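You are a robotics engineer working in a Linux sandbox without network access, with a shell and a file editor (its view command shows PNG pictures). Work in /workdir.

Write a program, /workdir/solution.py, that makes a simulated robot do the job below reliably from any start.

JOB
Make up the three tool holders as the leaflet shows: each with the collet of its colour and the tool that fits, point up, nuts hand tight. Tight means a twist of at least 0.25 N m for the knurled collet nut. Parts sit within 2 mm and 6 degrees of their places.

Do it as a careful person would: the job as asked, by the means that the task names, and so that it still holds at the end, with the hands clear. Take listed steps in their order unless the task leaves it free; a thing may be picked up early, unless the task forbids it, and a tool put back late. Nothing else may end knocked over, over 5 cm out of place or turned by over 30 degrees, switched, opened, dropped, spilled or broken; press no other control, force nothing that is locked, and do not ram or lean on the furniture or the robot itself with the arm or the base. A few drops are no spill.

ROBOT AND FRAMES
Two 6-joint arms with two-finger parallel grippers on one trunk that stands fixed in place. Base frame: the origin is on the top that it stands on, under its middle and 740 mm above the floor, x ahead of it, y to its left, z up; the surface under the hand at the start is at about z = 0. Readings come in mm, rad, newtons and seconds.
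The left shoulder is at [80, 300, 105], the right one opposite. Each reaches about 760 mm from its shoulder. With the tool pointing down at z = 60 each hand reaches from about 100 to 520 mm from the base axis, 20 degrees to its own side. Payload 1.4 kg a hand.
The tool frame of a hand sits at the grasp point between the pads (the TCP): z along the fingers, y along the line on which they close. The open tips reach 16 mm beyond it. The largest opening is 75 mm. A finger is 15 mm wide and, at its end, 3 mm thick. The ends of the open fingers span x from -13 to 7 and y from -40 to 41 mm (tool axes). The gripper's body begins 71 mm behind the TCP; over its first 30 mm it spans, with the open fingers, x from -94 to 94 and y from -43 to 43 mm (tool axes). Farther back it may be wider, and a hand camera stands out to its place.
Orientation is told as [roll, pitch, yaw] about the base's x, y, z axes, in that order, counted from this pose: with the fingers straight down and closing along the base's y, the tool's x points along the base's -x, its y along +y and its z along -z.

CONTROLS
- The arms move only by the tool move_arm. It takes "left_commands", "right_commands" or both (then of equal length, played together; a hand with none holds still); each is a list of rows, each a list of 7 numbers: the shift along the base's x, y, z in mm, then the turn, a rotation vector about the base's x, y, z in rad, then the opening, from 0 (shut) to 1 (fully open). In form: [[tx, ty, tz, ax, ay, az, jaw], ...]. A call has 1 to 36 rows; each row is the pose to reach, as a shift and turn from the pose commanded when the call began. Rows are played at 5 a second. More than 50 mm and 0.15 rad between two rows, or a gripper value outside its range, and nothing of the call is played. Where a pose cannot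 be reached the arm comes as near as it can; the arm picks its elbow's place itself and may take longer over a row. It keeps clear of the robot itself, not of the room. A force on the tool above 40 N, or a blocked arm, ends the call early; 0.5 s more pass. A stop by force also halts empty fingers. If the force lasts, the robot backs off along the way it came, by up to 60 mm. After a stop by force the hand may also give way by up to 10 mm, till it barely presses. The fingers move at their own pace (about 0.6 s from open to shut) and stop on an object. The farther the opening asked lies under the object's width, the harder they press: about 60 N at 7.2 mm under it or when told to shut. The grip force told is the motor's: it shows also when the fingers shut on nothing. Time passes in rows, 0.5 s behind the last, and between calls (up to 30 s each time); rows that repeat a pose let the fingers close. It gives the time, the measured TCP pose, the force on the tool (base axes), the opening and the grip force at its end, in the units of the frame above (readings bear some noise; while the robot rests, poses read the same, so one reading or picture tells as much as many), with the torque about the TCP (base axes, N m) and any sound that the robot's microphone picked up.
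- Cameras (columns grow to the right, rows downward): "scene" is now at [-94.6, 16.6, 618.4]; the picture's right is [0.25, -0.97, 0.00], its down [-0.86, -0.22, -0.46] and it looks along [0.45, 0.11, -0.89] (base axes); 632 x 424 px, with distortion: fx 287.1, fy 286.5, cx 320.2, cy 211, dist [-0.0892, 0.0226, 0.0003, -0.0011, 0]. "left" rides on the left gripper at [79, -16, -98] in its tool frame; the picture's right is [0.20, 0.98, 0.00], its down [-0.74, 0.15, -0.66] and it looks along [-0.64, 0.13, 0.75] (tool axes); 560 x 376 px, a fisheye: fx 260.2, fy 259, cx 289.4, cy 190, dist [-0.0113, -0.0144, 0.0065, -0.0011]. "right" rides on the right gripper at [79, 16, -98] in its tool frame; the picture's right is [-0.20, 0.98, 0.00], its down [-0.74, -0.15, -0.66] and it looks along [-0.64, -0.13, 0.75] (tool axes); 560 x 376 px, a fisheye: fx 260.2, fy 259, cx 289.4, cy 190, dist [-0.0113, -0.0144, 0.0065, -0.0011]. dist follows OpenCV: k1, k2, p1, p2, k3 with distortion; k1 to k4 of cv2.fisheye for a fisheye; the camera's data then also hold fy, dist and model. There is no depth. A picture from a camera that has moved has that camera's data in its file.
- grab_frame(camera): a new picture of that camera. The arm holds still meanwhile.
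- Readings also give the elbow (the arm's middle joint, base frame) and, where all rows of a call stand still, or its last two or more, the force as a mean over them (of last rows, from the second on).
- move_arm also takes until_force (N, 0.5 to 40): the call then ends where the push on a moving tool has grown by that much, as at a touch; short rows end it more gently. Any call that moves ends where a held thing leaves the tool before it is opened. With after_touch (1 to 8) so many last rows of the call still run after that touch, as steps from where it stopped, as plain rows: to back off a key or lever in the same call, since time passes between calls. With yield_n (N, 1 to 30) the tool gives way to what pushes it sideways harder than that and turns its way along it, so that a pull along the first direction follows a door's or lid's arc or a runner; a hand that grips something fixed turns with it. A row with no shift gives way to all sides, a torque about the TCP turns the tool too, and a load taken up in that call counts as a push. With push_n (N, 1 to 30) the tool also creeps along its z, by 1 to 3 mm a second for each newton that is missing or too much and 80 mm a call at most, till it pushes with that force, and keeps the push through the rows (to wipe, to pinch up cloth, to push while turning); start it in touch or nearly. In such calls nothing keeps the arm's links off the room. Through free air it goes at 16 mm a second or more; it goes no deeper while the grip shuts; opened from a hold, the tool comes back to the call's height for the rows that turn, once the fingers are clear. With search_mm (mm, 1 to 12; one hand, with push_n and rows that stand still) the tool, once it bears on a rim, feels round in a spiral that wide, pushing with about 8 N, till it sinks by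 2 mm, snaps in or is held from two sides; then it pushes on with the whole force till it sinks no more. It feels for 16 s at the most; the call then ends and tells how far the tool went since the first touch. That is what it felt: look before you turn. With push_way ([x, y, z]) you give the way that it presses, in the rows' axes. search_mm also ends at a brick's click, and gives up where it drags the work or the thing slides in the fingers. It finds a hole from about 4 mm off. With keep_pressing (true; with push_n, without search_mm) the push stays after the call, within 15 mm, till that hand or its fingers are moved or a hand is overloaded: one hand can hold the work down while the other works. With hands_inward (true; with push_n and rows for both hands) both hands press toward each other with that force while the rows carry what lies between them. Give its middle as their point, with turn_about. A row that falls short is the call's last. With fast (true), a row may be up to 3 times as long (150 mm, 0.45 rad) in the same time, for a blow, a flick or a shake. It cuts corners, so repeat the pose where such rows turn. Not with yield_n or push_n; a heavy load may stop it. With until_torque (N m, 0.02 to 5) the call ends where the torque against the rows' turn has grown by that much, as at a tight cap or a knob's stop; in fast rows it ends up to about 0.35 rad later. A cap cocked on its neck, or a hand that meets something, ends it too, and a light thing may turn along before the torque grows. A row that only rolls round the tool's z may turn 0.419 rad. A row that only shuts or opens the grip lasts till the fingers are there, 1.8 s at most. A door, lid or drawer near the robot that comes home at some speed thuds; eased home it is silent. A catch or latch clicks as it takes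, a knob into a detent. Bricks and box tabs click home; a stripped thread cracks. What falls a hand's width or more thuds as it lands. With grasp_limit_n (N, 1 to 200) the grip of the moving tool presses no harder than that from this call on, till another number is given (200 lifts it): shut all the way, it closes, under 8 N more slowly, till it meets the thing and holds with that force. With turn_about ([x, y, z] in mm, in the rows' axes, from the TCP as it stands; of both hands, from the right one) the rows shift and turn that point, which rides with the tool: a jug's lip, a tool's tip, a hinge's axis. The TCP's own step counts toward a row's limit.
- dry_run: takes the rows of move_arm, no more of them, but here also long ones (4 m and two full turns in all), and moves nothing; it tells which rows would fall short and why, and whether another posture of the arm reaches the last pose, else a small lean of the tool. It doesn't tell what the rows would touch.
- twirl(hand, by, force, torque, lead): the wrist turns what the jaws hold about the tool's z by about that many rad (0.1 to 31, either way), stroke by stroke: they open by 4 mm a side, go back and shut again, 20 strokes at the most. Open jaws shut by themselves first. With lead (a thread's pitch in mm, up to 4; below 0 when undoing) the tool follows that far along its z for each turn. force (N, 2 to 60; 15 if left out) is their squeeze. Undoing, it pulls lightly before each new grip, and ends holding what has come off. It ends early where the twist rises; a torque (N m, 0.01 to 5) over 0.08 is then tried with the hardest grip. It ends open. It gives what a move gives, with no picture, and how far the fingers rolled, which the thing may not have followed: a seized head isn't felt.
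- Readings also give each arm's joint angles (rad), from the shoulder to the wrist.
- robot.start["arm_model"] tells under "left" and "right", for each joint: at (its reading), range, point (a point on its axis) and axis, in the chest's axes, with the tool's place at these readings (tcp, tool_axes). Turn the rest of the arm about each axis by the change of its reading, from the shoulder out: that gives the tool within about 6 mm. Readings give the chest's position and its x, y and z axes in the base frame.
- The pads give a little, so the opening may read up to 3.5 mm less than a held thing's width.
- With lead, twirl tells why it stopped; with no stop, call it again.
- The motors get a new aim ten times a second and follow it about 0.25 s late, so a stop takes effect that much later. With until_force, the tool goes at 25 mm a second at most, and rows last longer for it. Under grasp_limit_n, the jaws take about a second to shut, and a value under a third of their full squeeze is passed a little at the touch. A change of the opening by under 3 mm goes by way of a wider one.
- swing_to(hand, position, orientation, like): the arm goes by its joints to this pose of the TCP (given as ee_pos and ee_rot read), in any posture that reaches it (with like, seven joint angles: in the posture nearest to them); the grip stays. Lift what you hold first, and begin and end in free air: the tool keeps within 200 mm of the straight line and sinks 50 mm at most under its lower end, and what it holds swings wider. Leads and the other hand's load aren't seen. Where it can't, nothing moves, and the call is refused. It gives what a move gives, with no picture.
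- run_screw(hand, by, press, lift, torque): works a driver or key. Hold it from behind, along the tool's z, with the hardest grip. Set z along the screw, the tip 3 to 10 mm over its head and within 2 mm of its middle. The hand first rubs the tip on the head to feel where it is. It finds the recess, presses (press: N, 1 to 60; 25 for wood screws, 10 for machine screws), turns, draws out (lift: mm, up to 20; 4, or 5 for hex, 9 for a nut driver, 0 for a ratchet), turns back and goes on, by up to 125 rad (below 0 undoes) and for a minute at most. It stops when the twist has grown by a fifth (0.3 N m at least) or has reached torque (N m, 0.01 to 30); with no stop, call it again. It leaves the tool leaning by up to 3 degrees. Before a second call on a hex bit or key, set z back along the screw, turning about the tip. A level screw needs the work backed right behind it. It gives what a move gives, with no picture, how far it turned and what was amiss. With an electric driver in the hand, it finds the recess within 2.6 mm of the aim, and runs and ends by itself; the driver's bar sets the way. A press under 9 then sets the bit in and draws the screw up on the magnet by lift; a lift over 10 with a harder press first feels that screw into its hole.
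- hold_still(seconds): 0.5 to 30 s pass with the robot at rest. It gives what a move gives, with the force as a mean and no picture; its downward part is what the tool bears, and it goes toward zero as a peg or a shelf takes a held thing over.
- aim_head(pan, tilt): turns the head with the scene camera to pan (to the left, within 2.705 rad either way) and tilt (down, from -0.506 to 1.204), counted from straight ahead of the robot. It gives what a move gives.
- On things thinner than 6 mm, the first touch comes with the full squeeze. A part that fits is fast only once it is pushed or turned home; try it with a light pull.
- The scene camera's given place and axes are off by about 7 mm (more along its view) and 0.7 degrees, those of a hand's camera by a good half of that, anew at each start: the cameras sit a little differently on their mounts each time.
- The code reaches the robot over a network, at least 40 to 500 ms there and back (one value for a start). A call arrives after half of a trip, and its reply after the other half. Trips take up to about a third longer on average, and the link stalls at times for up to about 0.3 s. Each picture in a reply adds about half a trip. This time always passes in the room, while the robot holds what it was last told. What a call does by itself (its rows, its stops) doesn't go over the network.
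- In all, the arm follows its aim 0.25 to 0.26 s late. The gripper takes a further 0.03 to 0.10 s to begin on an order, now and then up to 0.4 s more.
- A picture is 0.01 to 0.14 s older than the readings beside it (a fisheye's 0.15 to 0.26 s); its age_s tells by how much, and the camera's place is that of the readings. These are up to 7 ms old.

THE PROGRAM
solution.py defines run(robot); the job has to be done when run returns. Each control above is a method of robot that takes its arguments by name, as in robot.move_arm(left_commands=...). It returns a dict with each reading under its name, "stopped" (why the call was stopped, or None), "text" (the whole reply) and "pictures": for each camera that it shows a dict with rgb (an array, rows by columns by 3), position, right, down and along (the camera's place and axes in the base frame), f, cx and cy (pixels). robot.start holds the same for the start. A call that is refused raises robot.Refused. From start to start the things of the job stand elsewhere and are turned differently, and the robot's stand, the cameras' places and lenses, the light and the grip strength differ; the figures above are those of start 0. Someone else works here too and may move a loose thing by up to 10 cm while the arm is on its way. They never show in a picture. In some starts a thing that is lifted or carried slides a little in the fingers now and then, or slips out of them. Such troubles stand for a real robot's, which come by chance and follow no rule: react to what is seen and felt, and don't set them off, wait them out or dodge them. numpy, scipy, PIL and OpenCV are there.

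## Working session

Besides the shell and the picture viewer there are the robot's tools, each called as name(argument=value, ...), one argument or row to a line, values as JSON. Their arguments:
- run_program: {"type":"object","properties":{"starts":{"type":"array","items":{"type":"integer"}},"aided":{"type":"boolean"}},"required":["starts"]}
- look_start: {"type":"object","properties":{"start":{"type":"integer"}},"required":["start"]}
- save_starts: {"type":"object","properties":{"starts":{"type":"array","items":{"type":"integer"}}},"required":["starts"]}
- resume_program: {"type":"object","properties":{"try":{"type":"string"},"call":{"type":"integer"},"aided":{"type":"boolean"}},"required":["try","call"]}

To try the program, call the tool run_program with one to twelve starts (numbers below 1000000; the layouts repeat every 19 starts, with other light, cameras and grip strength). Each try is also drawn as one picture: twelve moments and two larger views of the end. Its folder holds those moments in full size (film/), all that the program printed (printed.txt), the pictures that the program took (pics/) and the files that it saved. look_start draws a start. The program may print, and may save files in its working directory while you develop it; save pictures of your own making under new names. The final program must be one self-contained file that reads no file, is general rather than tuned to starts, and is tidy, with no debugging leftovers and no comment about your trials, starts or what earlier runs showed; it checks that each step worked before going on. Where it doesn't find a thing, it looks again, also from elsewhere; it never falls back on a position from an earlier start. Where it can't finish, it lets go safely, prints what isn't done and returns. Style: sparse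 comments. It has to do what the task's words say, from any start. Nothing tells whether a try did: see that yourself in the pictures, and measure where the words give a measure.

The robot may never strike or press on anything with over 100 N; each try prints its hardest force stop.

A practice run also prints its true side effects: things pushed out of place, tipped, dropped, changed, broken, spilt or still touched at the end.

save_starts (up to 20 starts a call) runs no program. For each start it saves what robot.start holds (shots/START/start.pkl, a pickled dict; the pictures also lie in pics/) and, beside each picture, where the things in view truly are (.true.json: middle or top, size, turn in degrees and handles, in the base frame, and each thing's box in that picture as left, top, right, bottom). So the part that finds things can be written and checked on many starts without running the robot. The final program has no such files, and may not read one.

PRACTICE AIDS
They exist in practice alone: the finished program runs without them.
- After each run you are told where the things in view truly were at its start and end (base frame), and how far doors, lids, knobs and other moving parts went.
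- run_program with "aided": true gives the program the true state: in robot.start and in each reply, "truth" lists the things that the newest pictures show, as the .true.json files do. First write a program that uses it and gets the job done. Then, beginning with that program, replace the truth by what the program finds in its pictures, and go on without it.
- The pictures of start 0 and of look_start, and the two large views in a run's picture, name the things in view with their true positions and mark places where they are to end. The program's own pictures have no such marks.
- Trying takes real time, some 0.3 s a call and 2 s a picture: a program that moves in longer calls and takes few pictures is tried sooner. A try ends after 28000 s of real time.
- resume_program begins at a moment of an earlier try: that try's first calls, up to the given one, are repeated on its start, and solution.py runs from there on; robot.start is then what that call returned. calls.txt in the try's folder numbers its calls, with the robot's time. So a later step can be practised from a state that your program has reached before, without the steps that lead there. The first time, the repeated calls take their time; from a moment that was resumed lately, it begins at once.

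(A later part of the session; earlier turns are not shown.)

```bash
cd /workdir && ls && ls src dev && wc -l src/* && cat dev/build.sh dev/final.py
```

```text
__pycache__
dev
pics
runs
shots
solution.py
src
start0
v
dev:
build.sh
cam.py
cases.py
common.py
drops.py
errs.py
ex1.py
ex2.py
ex3.py
ex4.py
ex_base.py
exlib.py
final.py
flutes.py
flutes2.py
kin.py
logger.py
m.py
mont.py
p
posed.py
smoke.py
state.py
sub.py
t1.py
t10.py
t11.py
t12.py
t13.py
t2.py
t3.py
t4.py
t5.py
t6.py
t7.py
t8.py
t9.py
t_cases.py
t_drop.py
t_drop2.py
t_map.py
t_plan.py
t_reach.py
t_scene.py
t_seq.py
t_swing.py
tools.py
why.py
x_drop.py
x_slip.py
x_tool.py

src:
a_base.py
b_vision.py
c_models.py
d_chain.py
e_arm.py
f_scene.py
g_plan.py
h_rig.py
i_job.py
   87 src/a_base.py
  337 src/b_vision.py
   94 src/c_models.py
  127 src/d_chain.py
  150 src/e_arm.py
  453 src/f_scene.py
  152 src/g_plan.py
  122 src/h_rig.py
  425 src/i_job.py
 1947 total
#!/bin/bash
cd /workdir; cat src/*.py dev/logger.py "$@" > solution.py; python3 -m py_compile solution.py
# builds the final, debug-free solution.py
import glob,re
s=''.join(open(f).read() for f in sorted(glob.glob('/workdir/src/*.py')))
s='\n'.join(l for l in s.split('\n') if not l.endswith('#D'))
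open('/workdir/solution.py','w').write(s)
for i,l in enumerate(s.split('\n')):
    if len(l)>120 or 'LOG' in l:print(i+1,len(l),l[:80])
```

```bash
cd /workdir && cat src/a* src/b* src/c*
```

```text
"""Makes up three collet holders: collets first, then tools, then nuts, hand tight."""
from contextlib import suppress
from functools import cache, cached_property
from itertools import combinations, compress, permutations, product

import cv2
import numpy as np
from scipy.ndimage import maximum_filter
from scipy.optimize import linear_sum_assignment
from scipy.spatial.transform import Rotation

UP = np.array([0., 0., 1.])
DOWN = np.diag([-1., 1., -1.])
SPINS = np.radians(np.arange(-180, 180, 12))
HANDS = ('left', 'right')
COLOURS = ('red', 'yellow', 'blue')


def unit(v):
    v = np.asarray(v, float)
    return v / (np.linalg.norm(v, axis=-1, keepdims=True) + 1e-12)


def norm(v):
    return np.linalg.norm(v, axis=-1)


def rot(v):
    return cv2.Rodrigues(np.array(v, float))[0]


def rotvec(R):
    return Rotation.from_matrix(R).as_rotvec()


def angle(a, b):
    return float(np.arccos(np.clip(unit(a) @ unit(b), -1, 1)))


def swing(a, b):
    """Rotation vector that takes direction a to direction b."""
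    return unit(np.cross(a, b)) * angle(a, b)


def wrap(a):
    return (a + np.pi) % (2 * np.pi) - np.pi


def heading(a):
    return np.array([np.cos(a), np.sin(a), 0.])


class Pose:
    def __init__(self, p=(0, 0, 0), R=np.eye(3)):
        self.p, self.R = np.array(p, float), np.array(R, float)

    def __call__(self, X):
        return np.asarray(X, float) @ self.R.T + self.p

    def __matmul__(self, other):
        return Pose(self(other.p), self.R @ other.R)

    @property
    def z(self):
        return self.R[:, 2]

    def inv(self):
        return Pose(-self.p @ self.R, self.R.T)

    def local(self, X):
        return (np.asarray(X, float) - self.p) @ self.R

    def moved(self, shift=(0, 0, 0), turn=(0, 0, 0), about=None):
        R = rot(turn)
        about = self.p if about is None else about
        return Pose(about + R @ (self.p - about) + shift, R @ self.R)

    def to(self, other):
        return other.p - self.p, rotvec(other.R @ self.R.T)


def axis_pose(p, axis):
    axis = unit(axis)
    side = unit(np.cross(axis, (1, 0, 0) if abs(axis[0]) < .8 else (0, 1, 0)))
    return Pose(p, np.array([np.cross(side, axis), side, axis]).T)


class Picture:
    """A camera frame with its lens; `given` is the camera pose that came with it."""

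    def __init__(self, data):
        self.rgb = np.asarray(data['rgb'], np.float32)
        u, _, vt = np.linalg.svd(np.array([data['right'], data['down'], data['along']], float).T)
        self.given = self.pose = Pose(data['position'], u @ vt)
        self.f = np.array([data['f'], data.get('fy', data['f'])])
        self.c = np.array([data['cx'], data['cy']])
        self.k = np.r_[data.get('dist', ()), np.zeros(5)]
        self.fisheye = data.get('model') == 'fisheye'
        h, w = self.rgb.shape[:2]
        self.free = np.zeros((h, w), np.uint8)
        self.free[2:-2, 2:-2] = 1
        if self.fisheye:
            v, u = np.mgrid[:h, :w]
            self.free[np.hypot(u - self.c[0], v - self.c[1]) > 1.05 * self.f[0]] = 0
        self.tone = np.sqrt(self.rgb + 6)

    def lens(self, X):
        k = self.k
        if self.fisheye:
            r = np.hypot(X[..., 0], X[..., 1]) + 1e-9
            t = np.arctan2(r, X[..., 2])
            s = np.minimum(t, 1.5) ** 2
            d = t * (1 + s * (k[0] + s * (k[1] + s * (k[2] + s * k[3]))))
            return X[..., :2] * (d / r)[..., None] * self.f + self.c
        z = np.maximum(X[..., 2], 1.)
        x, y = X[..., 0] / z, X[..., 1] / z
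        s = np.minimum(x * x + y * y, 4.)
        g = 1 + s * (k[0] + s * (k[1] + s * k[4]))
        return np.stack([x * g + 2 * k[2] * x * y + k[3] * (s + 2 * x * x),
                         y * g + 2 * k[3] * x * y + k[2] * (s + 2 * y * y)], -1) * self.f + self.c

    def project(self, X):
        return self.lens(self.pose.local(X))

    def rays(self, uv):
        """Directions in the camera's own axes."""
        uv = np.asarray(uv, float)
        m = (uv - self.c) / self.f
        for _ in range(8):
            if self.fisheye:
                t = norm(m)[..., None]
                X = np.concatenate([unit(m) * np.sin(t), np.cos(t)], -1)
            else:
                X = np.concatenate([m, np.ones_like(m[..., :1])], -1)
            m = m + (uv - self.lens(100 * X)) / self.f
        return unit(X)

    def on_plane(self, uv, z):
        d = self.rays(uv) @ self.pose.R.T
        return self.pose.p + d * ((z - self.pose.p[2]) / np.minimum(d[..., 2:], -1e-3))

    def apart(self, a, b):
        """Distance between two points across the line of sight."""
        return angle(a - self.pose.p, b - self.pose.p) * norm(a - self.pose.p)

    def shows(self, uv):
        return sample(self.free, uv, cv2.INTER_NEAREST) > 0

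    @cached_property
    def slopes(self):
        tone = cv2.GaussianBlur(self.tone, (0, 0), 1.1)
        return [cv2.Sobel(tone, cv2.CV_32F, *d) / 4 * self.free[..., None] for d in ((1, 0), (0, 1))]

    @cached_property
    def tints(self):
        """Maps from 0 to 1 of the colours that matter, all measured against the bench top."""
        uv = self.project(grid(self.pose.p + (350 * np.eye(3)[0] if not self.fisheye else 0), 300, 12))
        log = np.log(self.rgb + 8)
        bench = sample(log, uv)[self.shows(uv)]
        log = log - np.median(bench if len(bench) > 50 else log[self.free > 0], 0)
        light, warm, cool = log.mean(2), log[..., 0] - log[..., 1], log[..., 2] - log[..., 1]
        dull = ramp(warm, .55, .42) * ramp(np.abs(cool), .3, .2)
        return dict(red=ramp(warm, .45, .7) * ramp(cool, -.35, -.2),
                    yellow=ramp(cool, -.22, -.42) * ramp(warm, .1, .2) * ramp(warm, .9, .7),
                    blue=ramp(cool, .26, .38) * ramp(warm, .12, 0),
                    pale=ramp(light + 2 * warm, .35, .65) * ramp(light, -.1, .1) * dull,
                    steel=ramp(warm + cool + .15 * light, .05, .13) * dull,
                    dark=ramp(3 * (warm + cool) - .8 * light, .42, .68) * ramp(light, .3, .15) * dull,
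                    bench=ramp(np.abs(warm) + np.abs(cool), .16, .08) * ramp(np.abs(light + .15), .75, .55))


def ramp(x, zero, one):
    return np.clip((x - zero) / (one - zero), 0, 1)


def grid(centre, half, step):
    x, y = (np.arange(-h, h + 1e-6, step) for h in np.broadcast_to(half, 2))
    return np.stack(np.meshgrid(x + centre[0], y + centre[1], [0.]), -1)[:, :, 0]


def fill(mask, uv, value=1):
    hull = cv2.convexHull(np.round(8 * np.clip(uv.reshape(-1, 2), -3000, 3000)).astype(np.int32))
    return cv2.fillConvexPoly(mask, hull, value, shift=3)


def grown(mask, by):
    return cv2.dilate(mask.astype(np.uint8), cv2.getStructuringElement(cv2.MORPH_ELLIPSE, (2 * by + 1,) * 2)) > 0


def sample(image, uv, how=cv2.INTER_LINEAR):
    uv = np.asarray(uv)
    flat = np.clip(uv.reshape(-1, 2), -9, 9000).astype(np.float32)
    n = len(flat)
    grid = np.zeros((n // 512 + 1, 512, 2), np.float32)
    grid.reshape(-1, 2)[:n] = flat
    out = cv2.remap(image, grid, None, how, borderMode=cv2.BORDER_REPLICATE)
    return out.reshape(-1, *image.shape[2:])[:n].reshape(uv.shape[:-1] + image.shape[2:])


class Edges:
    """Points on a model's edges, with their tangents and the number of the edge."""

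    def __init__(self, X, T, tag=0):
        self.X = np.asarray(X, float).reshape(-1, 3)
        self.T = np.broadcast_to(T, self.X.shape)
        self.tag = np.broadcast_to(tag, len(self.X))

    def __len__(self):
        return len(self.X)

    def __getitem__(self, keep):
        return Edges(self.X[keep], self.T[keep], self.tag[keep])

    def placed(self, pose):
        return Edges(pose(self.X), self.T @ pose.R.T, self.tag)

    @staticmethod
    def join(parts):
        parts = [Edges([], UP), *parts]
        return Edges(*(np.concatenate([getattr(e, a) for e in parts]) for a in ('X', 'T', 'tag')))

    @staticmethod
    def line(a, b, step, tag=0):
        a, b = np.array(a, float), np.array(b, float)
        n = max(1, int(norm(b - a) / step))
        return Edges(a + (b - a) * (np.arange(n)[:, None] + .5) / n, unit(b - a), tag)

    @staticmethod
    def circle(centre, r, step, tag=0):
        t = np.linspace(0, 2 * np.pi, max(8, int(2 * np.pi * r / step)), endpoint=False)
        c, s = np.cos(t), np.sin(t)
        return Edges(np.c_[r * c, r * s, 0 * t] + centre, np.c_[-s, c, 0 * t], tag)


class Lathe:
    """A turned part: its (radius, height) profile, and the circles and flanks that show as edges."""

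    def __init__(self, profile, circles, flanks):
        self.profile, self.circles, self.flanks = np.array(profile, float), circles, flanks
        self.radius, self.height = self.profile.max(0)
        pairs = np.c_[self.profile[:-1], self.profile[1:]]
        self.cones = pairs[pairs[:, 3] > pairs[:, 1]]

    def edges(self, pose, eye, pixels=2.5):
        e = pose.local(eye)
        step = pixels * norm(e - UP * self.height / 2) / 260
        parts = [Edges.circle(UP * z, r, step, i) for i, (r, z) in enumerate(self.circles)]
        for i, (r0, z0, r1, z1) in enumerate(self.flanks, len(parts)):
            c = (r0 - (r1 - r0) / (z1 - z0) * (z0 - e[2])) / (norm(e[:2]) + 1e-6)
            for side in (-1, 1) if abs(c) < 1 else ():
                out = heading(np.arctan2(e[1], e[0]) + side * np.arccos(c))
                parts.append(Edges.line(*[r0 * out + z0 * UP, r1 * out + z1 * UP][::side], step, i))
        edges = Edges.join(parts).placed(pose)
        return edges[~self.hides(pose, eye, edges.X)]

    def hides(self, pose, eye, X, grow=-.35):
        X = pose.local(X)
        D = pose.local(eye) - X
        r0, z0, r1, z1 = self.cones.T[:, :, None]
        slope = (r1 - r0) / (z1 - z0)
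        dz = np.where(np.abs(D[:, 2]) < 1e-6, 1e-6, D[:, 2])
        ta, tb = (z0 - grow - X[:, 2]) / dz, (z1 + grow - X[:, 2]) / dz
        lo, hi = np.maximum(np.minimum(ta, tb), 0), np.minimum(np.maximum(ta, tb), 1)
        r, dr = r0 + slope * (X[:, 2] - z0) + grow, slope * dz
        a = (D[:, :2] ** 2).sum(1) - dr ** 2
        b = (D[:, :2] * X[:, :2]).sum(1) - r * dr
        c = (X[:, :2] ** 2).sum(1) - r ** 2
        nearest = np.clip(-b / np.maximum(a, 1e-9), lo, hi)
        depth = np.min([(a * t + 2 * b) * t + c for t in (lo, hi, nearest)], 0)
        return ((lo < hi) & (depth < 0)).any(0)

    def distance(self, pose, X):
        X = pose.local(X)
        r0, z0, r1, z1 = self.cones.T[:, :, None]
        out, over = norm(X[:, :2]) - np.maximum(r0, r1), np.maximum(z0 - X[:, 2], X[:, 2] - z1)
        return (np.hypot(np.maximum(out, 0), np.maximum(over, 0)) + np.minimum(np.maximum(out, over), 0)).min(0)

    def pieces(self):
        """Convex pieces, each as a cloud of points."""
        ring = Edges.circle(0 * UP, 1, .35).X
        return [np.r_[ring * r0 + UP * z0, ring * r1 + UP * z1] for r0, z0, r1, z1 in self.cones]


class Prism:
    """A convex (x, z) section, counter-clockwise, drawn out to both sides along y."""

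    def __init__(self, section, half, holes=()):
        self.section, self.half, self.holes = np.array(section, float), half, holes
        run = unit(np.roll(self.section, -1, 0) - self.section)
        self.normals = np.r_[np.c_[run[:, 1], 0 * run[:, 0], -run[:, 0]], [(0, 1, 0), (0, -1, 0)]]
        self.offsets = np.r_[(self.normals[:-2, ::2] * self.section).sum(1), half, half]
        self.radius, self.height = np.hypot(half, np.abs(self.section[:, 0]).max()), self.section[:, 1].max()

    def edges(self, pose, eye):
        step = norm(eye - pose.p) / 90
        ends = [[(x, y, z) for x, z in self.section] for y in (-self.half, self.half)]
        parts = [Edges.line(a, b, step, 0) for a, b in zip(*ends)]
        parts += [Edges.line(end[i], end[i - 1], step, 1) for end in ends for i in range(len(end))]
        parts += [Edges.circle((0, y, self.height), r, .7 * step, 2) for y, r in self.holes]
        edges = Edges.join(parts).placed(pose)
        return edges[~self.hides(pose, eye, edges.X)]

    def hides(self, pose, eye, X, grow=-.35):
        start = pose.local(X) @ self.normals.T - self.offsets - grow
        rate = pose.local(eye) @ self.normals.T - self.offsets - grow - start
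        t = -start / np.where(np.abs(rate) < 1e-9, 1e-9, rate)
        return np.where(rate < 0, t, 0).max(1).clip(0) < np.where(rate >= 0, t, 1).min(1).clip(None, 1)

    def distance(self, pose, X):
        d = pose.local(X) @ self.normals.T - self.offsets
        a, b = d[:, :-2].max(1), d[:, -2:].max(1)
        return np.hypot(np.maximum(a, 0), np.maximum(b, 0)) + np.minimum(np.maximum(a, b), 0)

    def pieces(self):
        cuts = np.linspace(-self.half, self.half, 7)
        return [np.array([(x, y, z) for x, z in self.section for y in pair]) for pair in zip(cuts, cuts[1:])]


def box(width, length, height, holes=()):
    x = width / 2
    return Prism([(-x, 0), (x, 0), (x, height), (-x, height)], length / 2, holes)


def screen(pic, edges):
    """Pixels and normals of edges that are given in the camera's axes."""
    uv = pic.lens(edges.X)
    t = unit(pic.lens(edges.X + .2 * edges.T) - uv)
    return uv, np.c_[t[:, 1], -t[:, 0]]


def contrast(pic, uv, normal, offsets):
    """Change of tone across an edge at each offset along its normal."""
    along = np.c_[-normal[:, 1], normal[:, 0]]
    at = uv[:, None] + normal[:, None] * offsets[None, :, None]
    total = 0
    for side in (-.7, .7):
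        base = at + side * along[:, None]
        total = total + sample(pic.tone, base + .6 * normal[:, None]) - sample(pic.tone, base - .6 * normal[:, None])
    return total / 2


def strength(change):
    grey = change @ np.float32([.3, .55, .15])
    return np.sqrt(grey ** 2 + .7 * ((change - grey[..., None]) ** 2).sum(-1))


def snap(pic, uv, normal, reach):
    """Offset of the likeliest image edge along each normal, and the trust in it."""
    offsets = np.arange(-int(2 * reach) - 1, int(2 * reach) + 2) * .5
    s = strength(contrast(pic, uv, normal, offsets))
    peak = (s[:, 1:-1] >= s[:, :-2]) & (s[:, 1:-1] > s[:, 2:])
    merit = peak * np.minimum(s[:, 1:-1], 1.5 + .2 * s[:, 1:-1]) * np.exp(-(offsets[1:-1] / reach) ** 2)
    i, j = np.arange(len(uv)), merit.argmax(1) + 1
    a, b, c = s[i, j - 1], s[i, j], s[i, j + 1]
    found = offsets[j] + np.clip(.25 * (c - a) / np.maximum(2 * b - a - c, 1e-6), -.25, .25)
    return found, np.clip((b - .15) / .6, 0, 1) * peak.any(1)


class Fit:
    """Slides a model onto a picture's edges.

    `place(x)` gives the model's pose in the camera's axes for parameters x that are scaled to
    a prior of 0 +- 1; `outline(x)` gives its visible edges in the model's own axes.
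    """

    def __init__(self, pic, place, outline, x, reaches):
        self.x = x = np.array(x, float)
        self.score, self.count, self.info = 0., 0, np.zeros((len(x), len(x)))
        self.edges, self.hits = Edges.join([]), np.zeros(0)
        for reach in reaches:
            edges = outline(x)
            uv, normal = screen(pic, edges.placed(place(x)))
            keep = pic.shows(uv)
            if keep.sum() < 12:
                return
            edges, uv, normal = edges[keep], uv[keep], normal[keep]
            miss, trust = snap(pic, uv, normal, reach)
            J = np.array([((pic.lens(place(x + d)(edges.X)) - uv) * normal).sum(1)
                          for d in 1e-3 * np.eye(len(x))]).T / 1e-3
            step = np.zeros(len(x))
            for spread in (reach, reach / 2, reach / 3.5, reach / 3.5):
                w = trust / (1 + ((miss - J @ step) / spread) ** 2) ** 2
                self.info = J.T @ (J * w[:, None])
                step = np.linalg.solve(self.info + np.eye(len(x)), J.T @ (w * miss) - x)
            self.x = x = x + step
        self.edges, self.miss, self.trust = edges, miss - J @ step, trust
        self.hits = trust * np.exp(-(self.miss / .8) ** 2)
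        self.score, self.count = self.hits.mean(), self.hits.sum()

    def share(self, *tags):
        """The score of some of the edges alone."""
        chosen = np.isin(self.edges.tag, tags)
        return self.hits[chosen].sum() / (chosen.sum() + 1)


def seeds(pic, place, edges, n, most):
    """Parameters within the prior that lay the edges well on the picture, by a coarse search."""
    uv, normal = screen(pic, edges.placed(place(np.zeros(n))))
    keep = np.flatnonzero(pic.shows(uv))
    keep = keep[::len(keep) // 200 + 1]
    if len(keep) < 12:
        return [np.zeros(n)]
    X, uv, normal = edges.X[keep], uv[keep], normal[keep].astype(np.float32)
    J = np.array([pic.lens(place(d)(X)) - uv for d in 1e-3 * np.eye(n)]) / 1e-3
    ways, pixels, _ = np.linalg.svd((J * normal).sum(-1) / np.sqrt(len(X)), full_matrices=False)
    counts = np.minimum(2.2 * pixels[:3], (22, 22, 7)).astype(int)
    steps = np.stack(np.meshgrid(*(np.arange(-c, c + 1) * 2.5 / (c + .5) for c in counts)), -1)
    x = steps @ ways[:, :3].T

    def merits(x):
        at = uv + np.tensordot(x, J, 1)
        (sx, sy), nx, ny = (sample(slope, at) for slope in pic.slopes), normal[:, :1], normal[:, 1:]
        return np.clip(strength(sx * nx + sy * ny) - 1.5 * strength(sy * nx - sx * ny), 0, .8).sum(-1)

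    merit = np.array([merits(layer) for layer in x]) * (1 - .01 * norm(steps) ** 2)
    top = (merit == maximum_filter(merit, 3)) & (merit >= .75 * merit.max())
    return list(x[top][np.argsort(-merit[top])[:most]])


def best_fit(pic, place, outline, n, most=3, reaches=(3, 2.5, 2, 1.5, 1.5)):
    starts = seeds(pic, place, outline(np.zeros(n)), n, most)
    return max((Fit(pic, place, outline, x, reaches) for x in starts), key=lambda fit: fit.count - .5 * fit.x @ fit.x)


HOLDER = Lathe([(28.7, 12), (28.7, 43), (23, 45), (23, 49.5), (19, 53), (19, 55), (23, 58.7), (23, 63.7),
                (15.8, 63.7), (15.8, 99), (15, 100.1)],
               [(15, 100.1), (12.4, 100.1), (15.8, 86.8), (15.8, 76.9), (15.8, 63.7), (23, 63.7), (23, 58.7),
                (23, 49.5), (28.7, 43), (28.7, 12)],
               [(15.8, 64, 15.8, 99), (28.7, 13, 28.7, 42)])
NUT = Lathe([(20.8, 0), (20.8, 17.7), (18.6, 22)], [(20.8, 1.2), (21, 17.7), (18.6, 22), (10.1, 22), (16.3, 0)],
            [(20.7, 1, 20.7, 17)])
SHANKS = dict(red=(4., 66.), yellow=(5., 74.), blue=(6., 83.))
COLLETS = {c: Lathe([(9.3, 0), (12.1, 23), (12.8, 24.5), (12.8, 25.5), (12.8, 30), (10.4, 30), (10.4, 34)],
                    [(9.2, .8), (12.6, 25.8), (12.8, 30), (10.3, 33.8), (r + .4, 34)],
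                    [(12.7, 25, 12.7, 30), (9.6, 1, 12, 23)])
           for c, (r, _) in SHANKS.items()}


def tool_shape(r, h, pointed):
    tip = (.3, h) if pointed else (r, h)
    neck = h - 4.3 if pointed else h - .3
    return Lathe([(r - .9, 0), (r, 1.3), (r, 46), (r, neck), tip], [(r - .9, 0), tip][:2 - pointed],
                 [(r, neck, *tip)] * pointed + [(r, 1.3, r, 12), (r, 12, r, 46), (r - .2, 46, r - .2, neck)])


TOOLS = {c: tool_shape(r - .45, h, c == 'yellow') for c, (r, h) in SHANKS.items()}
# Heights of a part's lower end: where it meets the opening that takes it, and where it comes to rest.
MOUTHS = dict(collet=100., tool=111., nut=100.)
SEATS = dict(collet=77., tool=77., nut=95.)
NUT_HOME, THREAD_LEAD = 89., 1.5 / (2 * np.pi)
PLATE = box(80, 320, 12)
LUG = box(16, 18, 42)
COLLET_BLOCK = box(55.5, 169.5, 18, [(y, 12) for y in (-56, 0, 56)])
TOOL_BLOCK = box(55.5, 169.5, 26)
TOOL_SLOTS = [np.array([0., y, 4.]) for y in (-56, 0, 56)]
LEVELS = (0, PLATE.height, COLLET_BLOCK.height, TOOL_BLOCK.height)
LEAFLET = Prism([(0, 0), (193, 0), (141, 265)], 210)
POST_FOOT = Lathe([(58, 0), (58, 15), (44, 15), (44, 50)], [], [])
POST = Lathe([(44, 0), (44, 330)], [], [])
MAST = Lathe([(60, 0), (60, 370)], [], [])
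ARM_FOOT = Lathe([(42, 0), (42, 150)], [], [])
ARM_PLATE = box(84, 204, 3)
# Sections of a finger in the tool frame: z, near x, far x, inner y, outer y.
FINGER = np.array([(16, 7.2, -4.7, 0, 2.8), (-9.7, 7.1, -26.1, .7, 7.4), (-20, 7.4, -36.1, 1.6, 11.2),
                   (-35, 7.4, -48.3, 2.2, 17.5), (-48, 6.8, -62, 3, 23.4), (-55, 6.8, -75, 3, 24),
                   (-68, 6.8, -75, 3, 24)])


def finger_corners(gap):
    z, near, far, inner, outer = FINGER.T
    return np.array([np.stack([np.c_[x, side * (y + gap / 2), z] for x, y in
                               ((near, inner), (near, outer), (far, outer), (far, inner))], 1) for side in (-1, 1)])


def gripper_mask(pic, mount, gap):
    mask = np.zeros_like(pic.free)
    for uv in pic.lens(mount.local(finger_corners(gap))):
        for i in range(len(uv) - 1):
            fill(mask, uv[i:i + 2])
    for y in np.linspace(-1, .75, 8) * (gap / 2 + 26):
        body = [(x, y + dy, z) for x in (8, -95) for dy in (0, gap / 8 + 7) for z in (-59, -130)]
        fill(mask, pic.lens(mount.local(body)))
    return mask


def finger_edges(pic, mount, gap):
    parts = []
    for c in finger_corners(gap):
        parts += [Edges.line(c[i, j], c[i + 1, j], 1.5) for j, n in ((0, 1), (1, 4), (3, 2)) for i in range(n)]
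        parts += [Edges.line(c[0, 0], c[0, 3], 1), Edges.line(c[0, 0], c[0, 1], .4)[2:-2]]
    edges = Edges.join(parts)
    uv, normal = screen(pic, edges.placed(mount.inv()))
    mask = gripper_mask(pic, mount, gap)
    return edges[sample(mask, uv + 2 * normal, cv2.INTER_NEAREST) != sample(mask, uv - 2 * normal, cv2.INTER_NEAREST)]


def holder_poses(fixture):
    return [fixture @ Pose((0, y, 0)) for y in (100, 0, -100)]


def fixture_edges(fixture, eye):
    step = norm(eye - fixture.p) / 80
    corners = np.array([(1, 1, 1), (-1, 1, 1), (-1, -1, 1), (1, -1, 1)])
    plate = corners * (39.6, 158.8, 12)
    parts = [Edges.line(plate[i], plate[i - 1], step, 20) for i in range(4)]
    parts += [Edges.circle(c, 5.9, .7 * step, 21) for c in corners * (26.9, 146.9, 12.4)]
    parts = [Edges.join(parts).placed(fixture)]
    label = [Edges.line(UP * 18.5 - 28.9 * heading(a), UP * 36.9 - 28.9 * heading(a), .7 * step, 22)
             for a in (-.58, .58)]
    label += [e[e.X[:, 0] < -24.5] for e in (Edges.circle(UP * z, 28.9, .7 * step, 22) for z in (18.5, 36.9))]
    for pose in holder_poses(fixture):
        parts += [HOLDER.edges(pose, eye, 3), Edges.join(label).placed(pose)]
    edges = Edges.join(parts)
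    for pose in holder_poses(fixture):
        edges = edges[~HOLDER.hides(pose, eye, edges.X)]
    return edges
```

```bash
cd /workdir && cat src/d* src/e*
```

```text
@cache
def hand_balls(gap, camera_y):
    balls = []
    for z in (14.5, 8, 1, -7, -16, -26, -37, -48, -60):
        near, far, inner, outer = (np.interp(-z, -FINGER[:, 0], FINGER[:, i]) for i in (1, 2, 3, 4))
        r = (outer - inner) / 2
        for x in np.linspace(near - r, far + r, int((near - far) / (r + 4)) + 1):
            balls += [(x, side * (gap / 2 + inner + r), z, 1.25 * r) for side in (-1, 1)]
    wide = max(gap / 2 + 6, 25)
    balls += [(x, y, -80, 18) for x in (-11, -35, -60, -84) for y in np.linspace(-wide, wide, 5)]
    balls += [(-44, 0, -125, 42), (-84, 0, -166, 46), (80, camera_y, -100, 24)]
    balls += [(x, camera_y, z, 14) for x, z in ((55, -113), (35, -122), (15, -131))]
    return np.array(balls, float)


class Chain:
    """An arm's geometry, and a running estimate of how the real hand differs from its readings.

    Joints: yaw, shoulder, elbow, wrist pitch, wrist side, roll.
    Errors: six joint zeros, shift and tilt of the base, sag of four joints, the camera's mount.
    """

    SPREAD = np.r_[np.radians([1, 1, 1, 3, 3, 3]), 14, 14, 8, np.radians([.3, .6, .2, .2, .25, .2]),
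                   3, 3, 3, np.radians([.35] * 3)]
    LEVERS = np.array([400, 400, 350, 220, 170, 90])
    PLAY = np.radians([.15, .06, .06, .1, .12, .15])

    def __init__(self, model, chest):
        used = [0, 1, 3, 4, 5, 6]
        point, axis = np.array(model['point'])[used] + chest, np.array(model['axis'])[used]
        tool = Pose(np.array(model['tcp']) + chest, Rotation.from_matrix(np.array(model['tool_axes']).T).as_matrix())
        wrist = point[5] + axis[5] * ((point[4] - point[5]) @ axis[5])
        self.base = np.r_[point[0, :2], point[1, 2]]
        self.wrist = tool.local(wrist)
        self.links = norm(np.diff([self.base, *point[1:4], wrist], axis=0))
        out = unit((wrist - self.base) * (1, 1, 0))
        sign = np.sign((axis * [UP, *[np.cross(UP, out)] * 3, out, -tool.z]).sum(1))
        spans = np.array(model['range'])[used] - np.array(model['at'])[used, None]
        self.limits = np.sort(self.joints(tool)[:, None] + sign[:, None] * spans)
        self.error = np.zeros(21)
        self.error[13:15] = np.radians([.5, .3])
        self.info = np.diag(self.SPREAD ** -2.)
        self.given_mount, self.trim, self.side = None, Pose(), np.sign(self.base[1])

    def joints(self, pose):
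        offset, upper, fore, hand = self.links
        w = pose(self.wrist) - self.base
        yaw = np.arctan2(w[1], w[0])
        R = rot(-yaw * UP) @ pose.R @ DOWN
        pitch, side, roll = np.arctan2(R[0, 2], R[2, 2]), -np.arcsin(np.clip(R[1, 2], -1, 1)), np.arctan2(*R[1, :2])
        r, z = np.hypot(w[0], w[1]) - offset + hand * np.sin(pitch), w[2] + hand * np.cos(pitch)
        elbow = np.arccos(np.clip((r * r + z * z - upper ** 2 - fore ** 2) / (2 * upper * fore), -1, 1))
        shoulder = np.arctan2(r, z) - np.arctan2(fore * np.sin(elbow), upper + fore * np.cos(elbow))
        return np.array([yaw, shoulder, elbow, pitch + np.pi / 2 - shoulder - elbow, side, roll])

    def skeleton(self, q):
        """Shoulder, elbow, wrist pitch joint and wrist centre."""
        lean = np.array([np.pi / 2, q[1], q[1] + q[2], q[1] + q[2] + q[3] + np.pi / 2])
        steps = self.links[:, None] * (np.sin(lean)[:, None] * heading(q[0]) + np.cos(lean)[:, None] * UP)
        return self.base + np.cumsum(steps, 0)

    def pose(self, q):
        R = rot(q[0] * UP) @ rot((0, q[1] + q[2] + q[3] - np.pi / 2, 0)) @ rot((q[4], 0, 0)) @ rot(q[5] * UP) @ DOWN
        return Pose(self.skeleton(q)[3] - R @ self.wrist, R)

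    def bias(self, q, error):
        weight = self.pose(q)((-35, 0, -100))
        arms = weight - self.skeleton(q)
        levers = np.r_[arms[:3] @ heading(q[0]), -arms[3] @ heading(q[0] + np.pi / 2)] / 100
        return error[:6] + np.r_[0, error[11:15] * (levers - (3, 2.5, 0, 0)), 0]

    def footing(self, error):
        return self.trim @ Pose().moved(error[6:9], (*error[9:11], 0), self.base)

    def mount(self, error=None):
        error = self.error if error is None else error
        return self.given_mount.moved(error[15:18], error[18:21])

    def real(self, q, error=None):
        error = self.error if error is None else error
        return self.footing(error) @ self.pose(q + self.bias(q, error))

    def solve(self, real):
        """Motor angles that bring the real hand to a pose."""
        q = self.joints(self.footing(self.error).inv() @ real)
        return q - self.bias(q - self.error[:6], self.error)

    def slack(self, q):
        """How far the joints stay from their ends, and the elbow from being stretched."""
        return min((q - self.limits[:, 0]).min(), (self.limits[:, 1] - q).min(), (q[2] - .3) / 2)

    def body(self, q, gap):
        """Centres and radii of balls that cover the hand and the arm."""
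        balls = hand_balls(round(gap), -16 * self.side)
        joints = self.footing(self.error)(self.skeleton(q))
        links = np.concatenate([np.linspace(joints[i], joints[i + 1], n)[1:] for i, n in enumerate((7, 7, 3))])[1:]
        return np.r_[self.real(q)(balls[:, :3]), links], np.r_[balls[:, 3], np.full(len(links), 50)]

    def leeway(self, q, gap):
        """How far the hand stays from where the robot would refuse to come nearer to itself."""
        balls = hand_balls(round(gap), -16 * self.side)
        X = self.pose(q)(balls[:, :3])
        shoulder, elbow = self.skeleton(q)[:2]
        upper = np.clip((X - shoulder) @ unit(elbow - shoulder), 0, self.links[1])[:, None] * unit(elbow - shoulder)
        foot = np.abs(X - np.where(X[:, 1:2] * self.side > 0, (1, 1, 0), (1, -1, 0)) * self.base)
        apart = [norm(X - shoulder) - 49, norm(X - shoulder - upper) - 32,
                 norm(np.maximum(foot - (0, 0, 85), 0)) - 49, norm(np.maximum(foot - (30, 88, 55), 0)) - 12]
        return (apart - balls[:, 3]).min()

    def learn(self, residual, covariance):
        before, weight = self.error, np.linalg.inv(covariance)
        for _ in range(2):
            r = residual(self.error)
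            J = np.array([(residual(self.error + d) - r) for d in np.diag(1e-3 * self.SPREAD)]).T / (1e-3 * self.SPREAD)
            info = self.info + J.T @ weight @ J
            self.error = self.error - np.linalg.solve(info, J.T @ weight @ r + self.info @ (self.error - before))
        self.info = info

    def camera_doubt(self, q):
        """Covariances of the camera's pose: from play in the joints, and from the errors' estimate."""
        camera = self.real(q) @ self.mount()
        play = np.array([np.r_[camera.to(self.real(q + d) @ self.mount())] for d in np.diag(self.PLAY)])
        J = np.array([np.r_[camera.to(self.real(q, self.error + d) @ self.mount(self.error + d))]
                      for d in np.diag(1e-3 * self.SPREAD)]).T / (1e-3 * self.SPREAD)
        return play.T @ play + np.diag([.4] * 3 + [.0015] * 3) ** 2, J @ np.linalg.solve(self.info, J.T)


class Trouble(Exception):
    """A step did not work out and has to be tried again."""


class DeadEnd(Trouble):
    """Trying the step again right now would not help."""


class Arm(Chain):
    """Moves one hand. `aim` is the pose last commanded, in the terms of the readings."""

    OPENING = 75.
    FRICTION = np.array([(-5, -9, -16, -7, -4, -4), (5, 9, 6, 7, 4, 4)]) / 1000
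    BACKLASH = np.array([1.5, 0, 0, 0, .5, .7]) / 1000

    def __init__(self, robot, name):
        start = robot.start
        super().__init__(start['arm_model'][name], np.array(start['chest position']))
        self.robot, self.name, self.q = robot, name, np.zeros(6)
        self.note(start)
        self.aim, self.jaw = self.reading, 1.
        self.held, self.hold, self.views, self.shunned = None, None, 0, []
        self.lead, self.rest = self.FRICTION.copy(), self.q

    def note(self, reply):
        self.reply = reply
        get = lambda key: np.array(reply[f'{self.name}_{key}'], float)
        self.reading = Pose(get('ee_pos'), Rotation.from_euler('xyz', get('ee_rot')).as_matrix() @ DOWN)
        self.track(self.reading)
        self.gap, self.force, self.torque = float(get('finger_gap')), get('wrist_force'), get('ft_torque')

    def track(self, reading):
        motors = self.joints(reading)
        self.q = np.clip(self.q, motors - self.BACKLASH, motors + self.BACKLASH)

    @property
    def tool(self):
        return self.real(self.q)

    @property
    def load(self):
        return self.tool @ self.hold

    def play(self, path, gap=None, **options):
        """Runs through motor angles, one set a row; tells whether the torque asked for ended it."""
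        if gap is not None:
            self.jaw = float(np.clip(gap / self.OPENING, 0, 1))
        path = self.paced(path[:1], 40) + path[1:]
        for i in range(0, len(path), 36):
            poses = [self.pose(q) for q in path[i:i + 36]]
            rows = [np.r_[(*self.aim.to(p), self.jaw)].tolist() for p in poses]
            try:
                self.note(self.robot.move_arm(**{self.name + '_commands': rows}, **options))
            except self.robot.Refused as refusal:
                raise Trouble(f'a move was refused: {refusal}')
            stopped = self.reply['stopped'] or ('out of reach' if 'out of reach' in self.reply['text'] else None)
            self.aim = self.reading if stopped else poses[-1]
            if self.held:
                self.held.pose = self.load
                if self.gap < self.held.shape.radius:
                    self.held.lose()
                    self.held = None
                    raise Trouble('it slipped out of the fingers')
            if stopped and 'torque' in stopped and 'until_torque' in options:
                return True
            if stopped:
                raise Trouble(stopped)
        return False

    def paced(self, path, step):
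        """Rows through the given motor angles, each of which moves the hand by about `step` mm at most."""
        path = np.array([self.joints(self.aim), *path])
        poses = [self.pose(q) for q in path]
        moves = [a.to(b) for a, b in zip(poses, poses[1:])]
        time = np.cumsum([0] + [max(norm(shift) / step, norm(turn) / .12, 1e-6) for shift, turn in moves])
        rows = np.linspace(0, time[-1], int(time[-1]) + 2)[1:]
        return list(np.array([np.interp(rows, time, joint) for joint in path.T]).T)

    def straight(self, start, end, step):
        shift, turn = start.to(end)
        count = int(max(norm(shift) / step, norm(turn) / .1)) + 1
        return [self.solve(start.moved(shift * i / count, turn * i / count)) for i in range(1, count + 1)]

    def follow(self, path, gap=None, free=True, **options):
        """Plays a path with each joint led on by as much as friction holds it back."""
        command, at = self.joints(self.aim), self.q
        way, rows = np.full(6, -1), []
        for q in path:
            busy = np.abs(q - at) * self.LEVERS > .2
            way, at = np.where(busy, q > at, way), np.where(busy, q, at)
            command = np.where(busy, q + self.lead[way, range(6)], command)
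            rows.append(command)
        stopped = self.play(rows, gap, **options)
        if free and not stopped:
            moved = np.flatnonzero(way >= 0)
            self.lead[way[moved], moved] = np.clip(command - self.q, -.05, .05)[moved]
        return stopped

    def go(self, pose, step=12, **options):
        return self.follow(self.straight(self.tool, pose, step), **options)

    def settle(self, pose, within=.4, step=12):
        """Moves until the lower end of what is held, or else the grasp point, is where it should be."""
        point = self.hold.p if self.held else np.zeros(3)
        for attempt in range(9):
            self.go(pose, step)
            if norm((self.tool(point) - pose(point)) * (1, 1, .4)) < within * (1 + attempt / 8):
                break

    def lower(self, aim, start, floor, step, push=15):
        """Lowers what is held through the poses `aim(height)`; tells whether it got there without being held up."""
        for height in np.linspace(start, floor, max(round((start - floor) / step), 1) + 1)[1:]:
            before = self.load.p[2]
            self.go(aim(height), 2.7, free=False)
            LOG and print('  sank', self.load.p - (aim(0) @ self.hold).p, self.force)  #D
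            if self.force[2] > push or self.load.p[2] > max(height + 5.5, before - .45 * step):
                return False
        return True

    def grip(self, gap, **options):
        self.play([self.joints(self.aim)] * 2, gap, **options)

    def spans(self, part, hold):
        return abs(self.gap + 1.25 - part.span(hold)) < (1 if part.kind == 'tool' else 2.8)

    def picture(self):
        pic = Picture(self.robot.grab_frame(camera=self.name)['pictures'][self.name])
        if self.given_mount is None:
            self.given_mount = self.reading.inv() @ pic.given
        self.track(pic.given @ self.given_mount.inv())
        if self.held is None:
            self.find_mount(pic)
        pic.free[grown(gripper_mask(pic, self.mount(), self.gap), 3)] = 0
        pic.pose = self.tool @ self.mount()
        return pic

    def find_mount(self, pic):
        """Reads the camera's place on the hand from where the fingers show."""
        known = np.linalg.inv(self.info)[16, 16] < .5 ** 2
        start, scale = self.error[15:], self.SPREAD[15:]
        mount = lambda x: self.given_mount.moved(*(start + x * scale).reshape(2, 3))
        edges = finger_edges(pic, self.mount(), self.gap)
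        view, outline = lambda x: mount(x).inv(), lambda x: edges
        fit = (Fit(pic, view, outline, np.zeros(6), (3, 2, 1.5)) if known else
               best_fit(pic, view, outline, 6, 5, (6, 5, 4, 3, 2, 1.5)))
        if fit.score > .6:
            covariance = np.linalg.inv(fit.info / 2 + .01 * np.eye(6)) + .1 ** 2 * np.eye(6)
            self.learn(lambda error: (error[15:] - start) / scale - fit.x, covariance)
```

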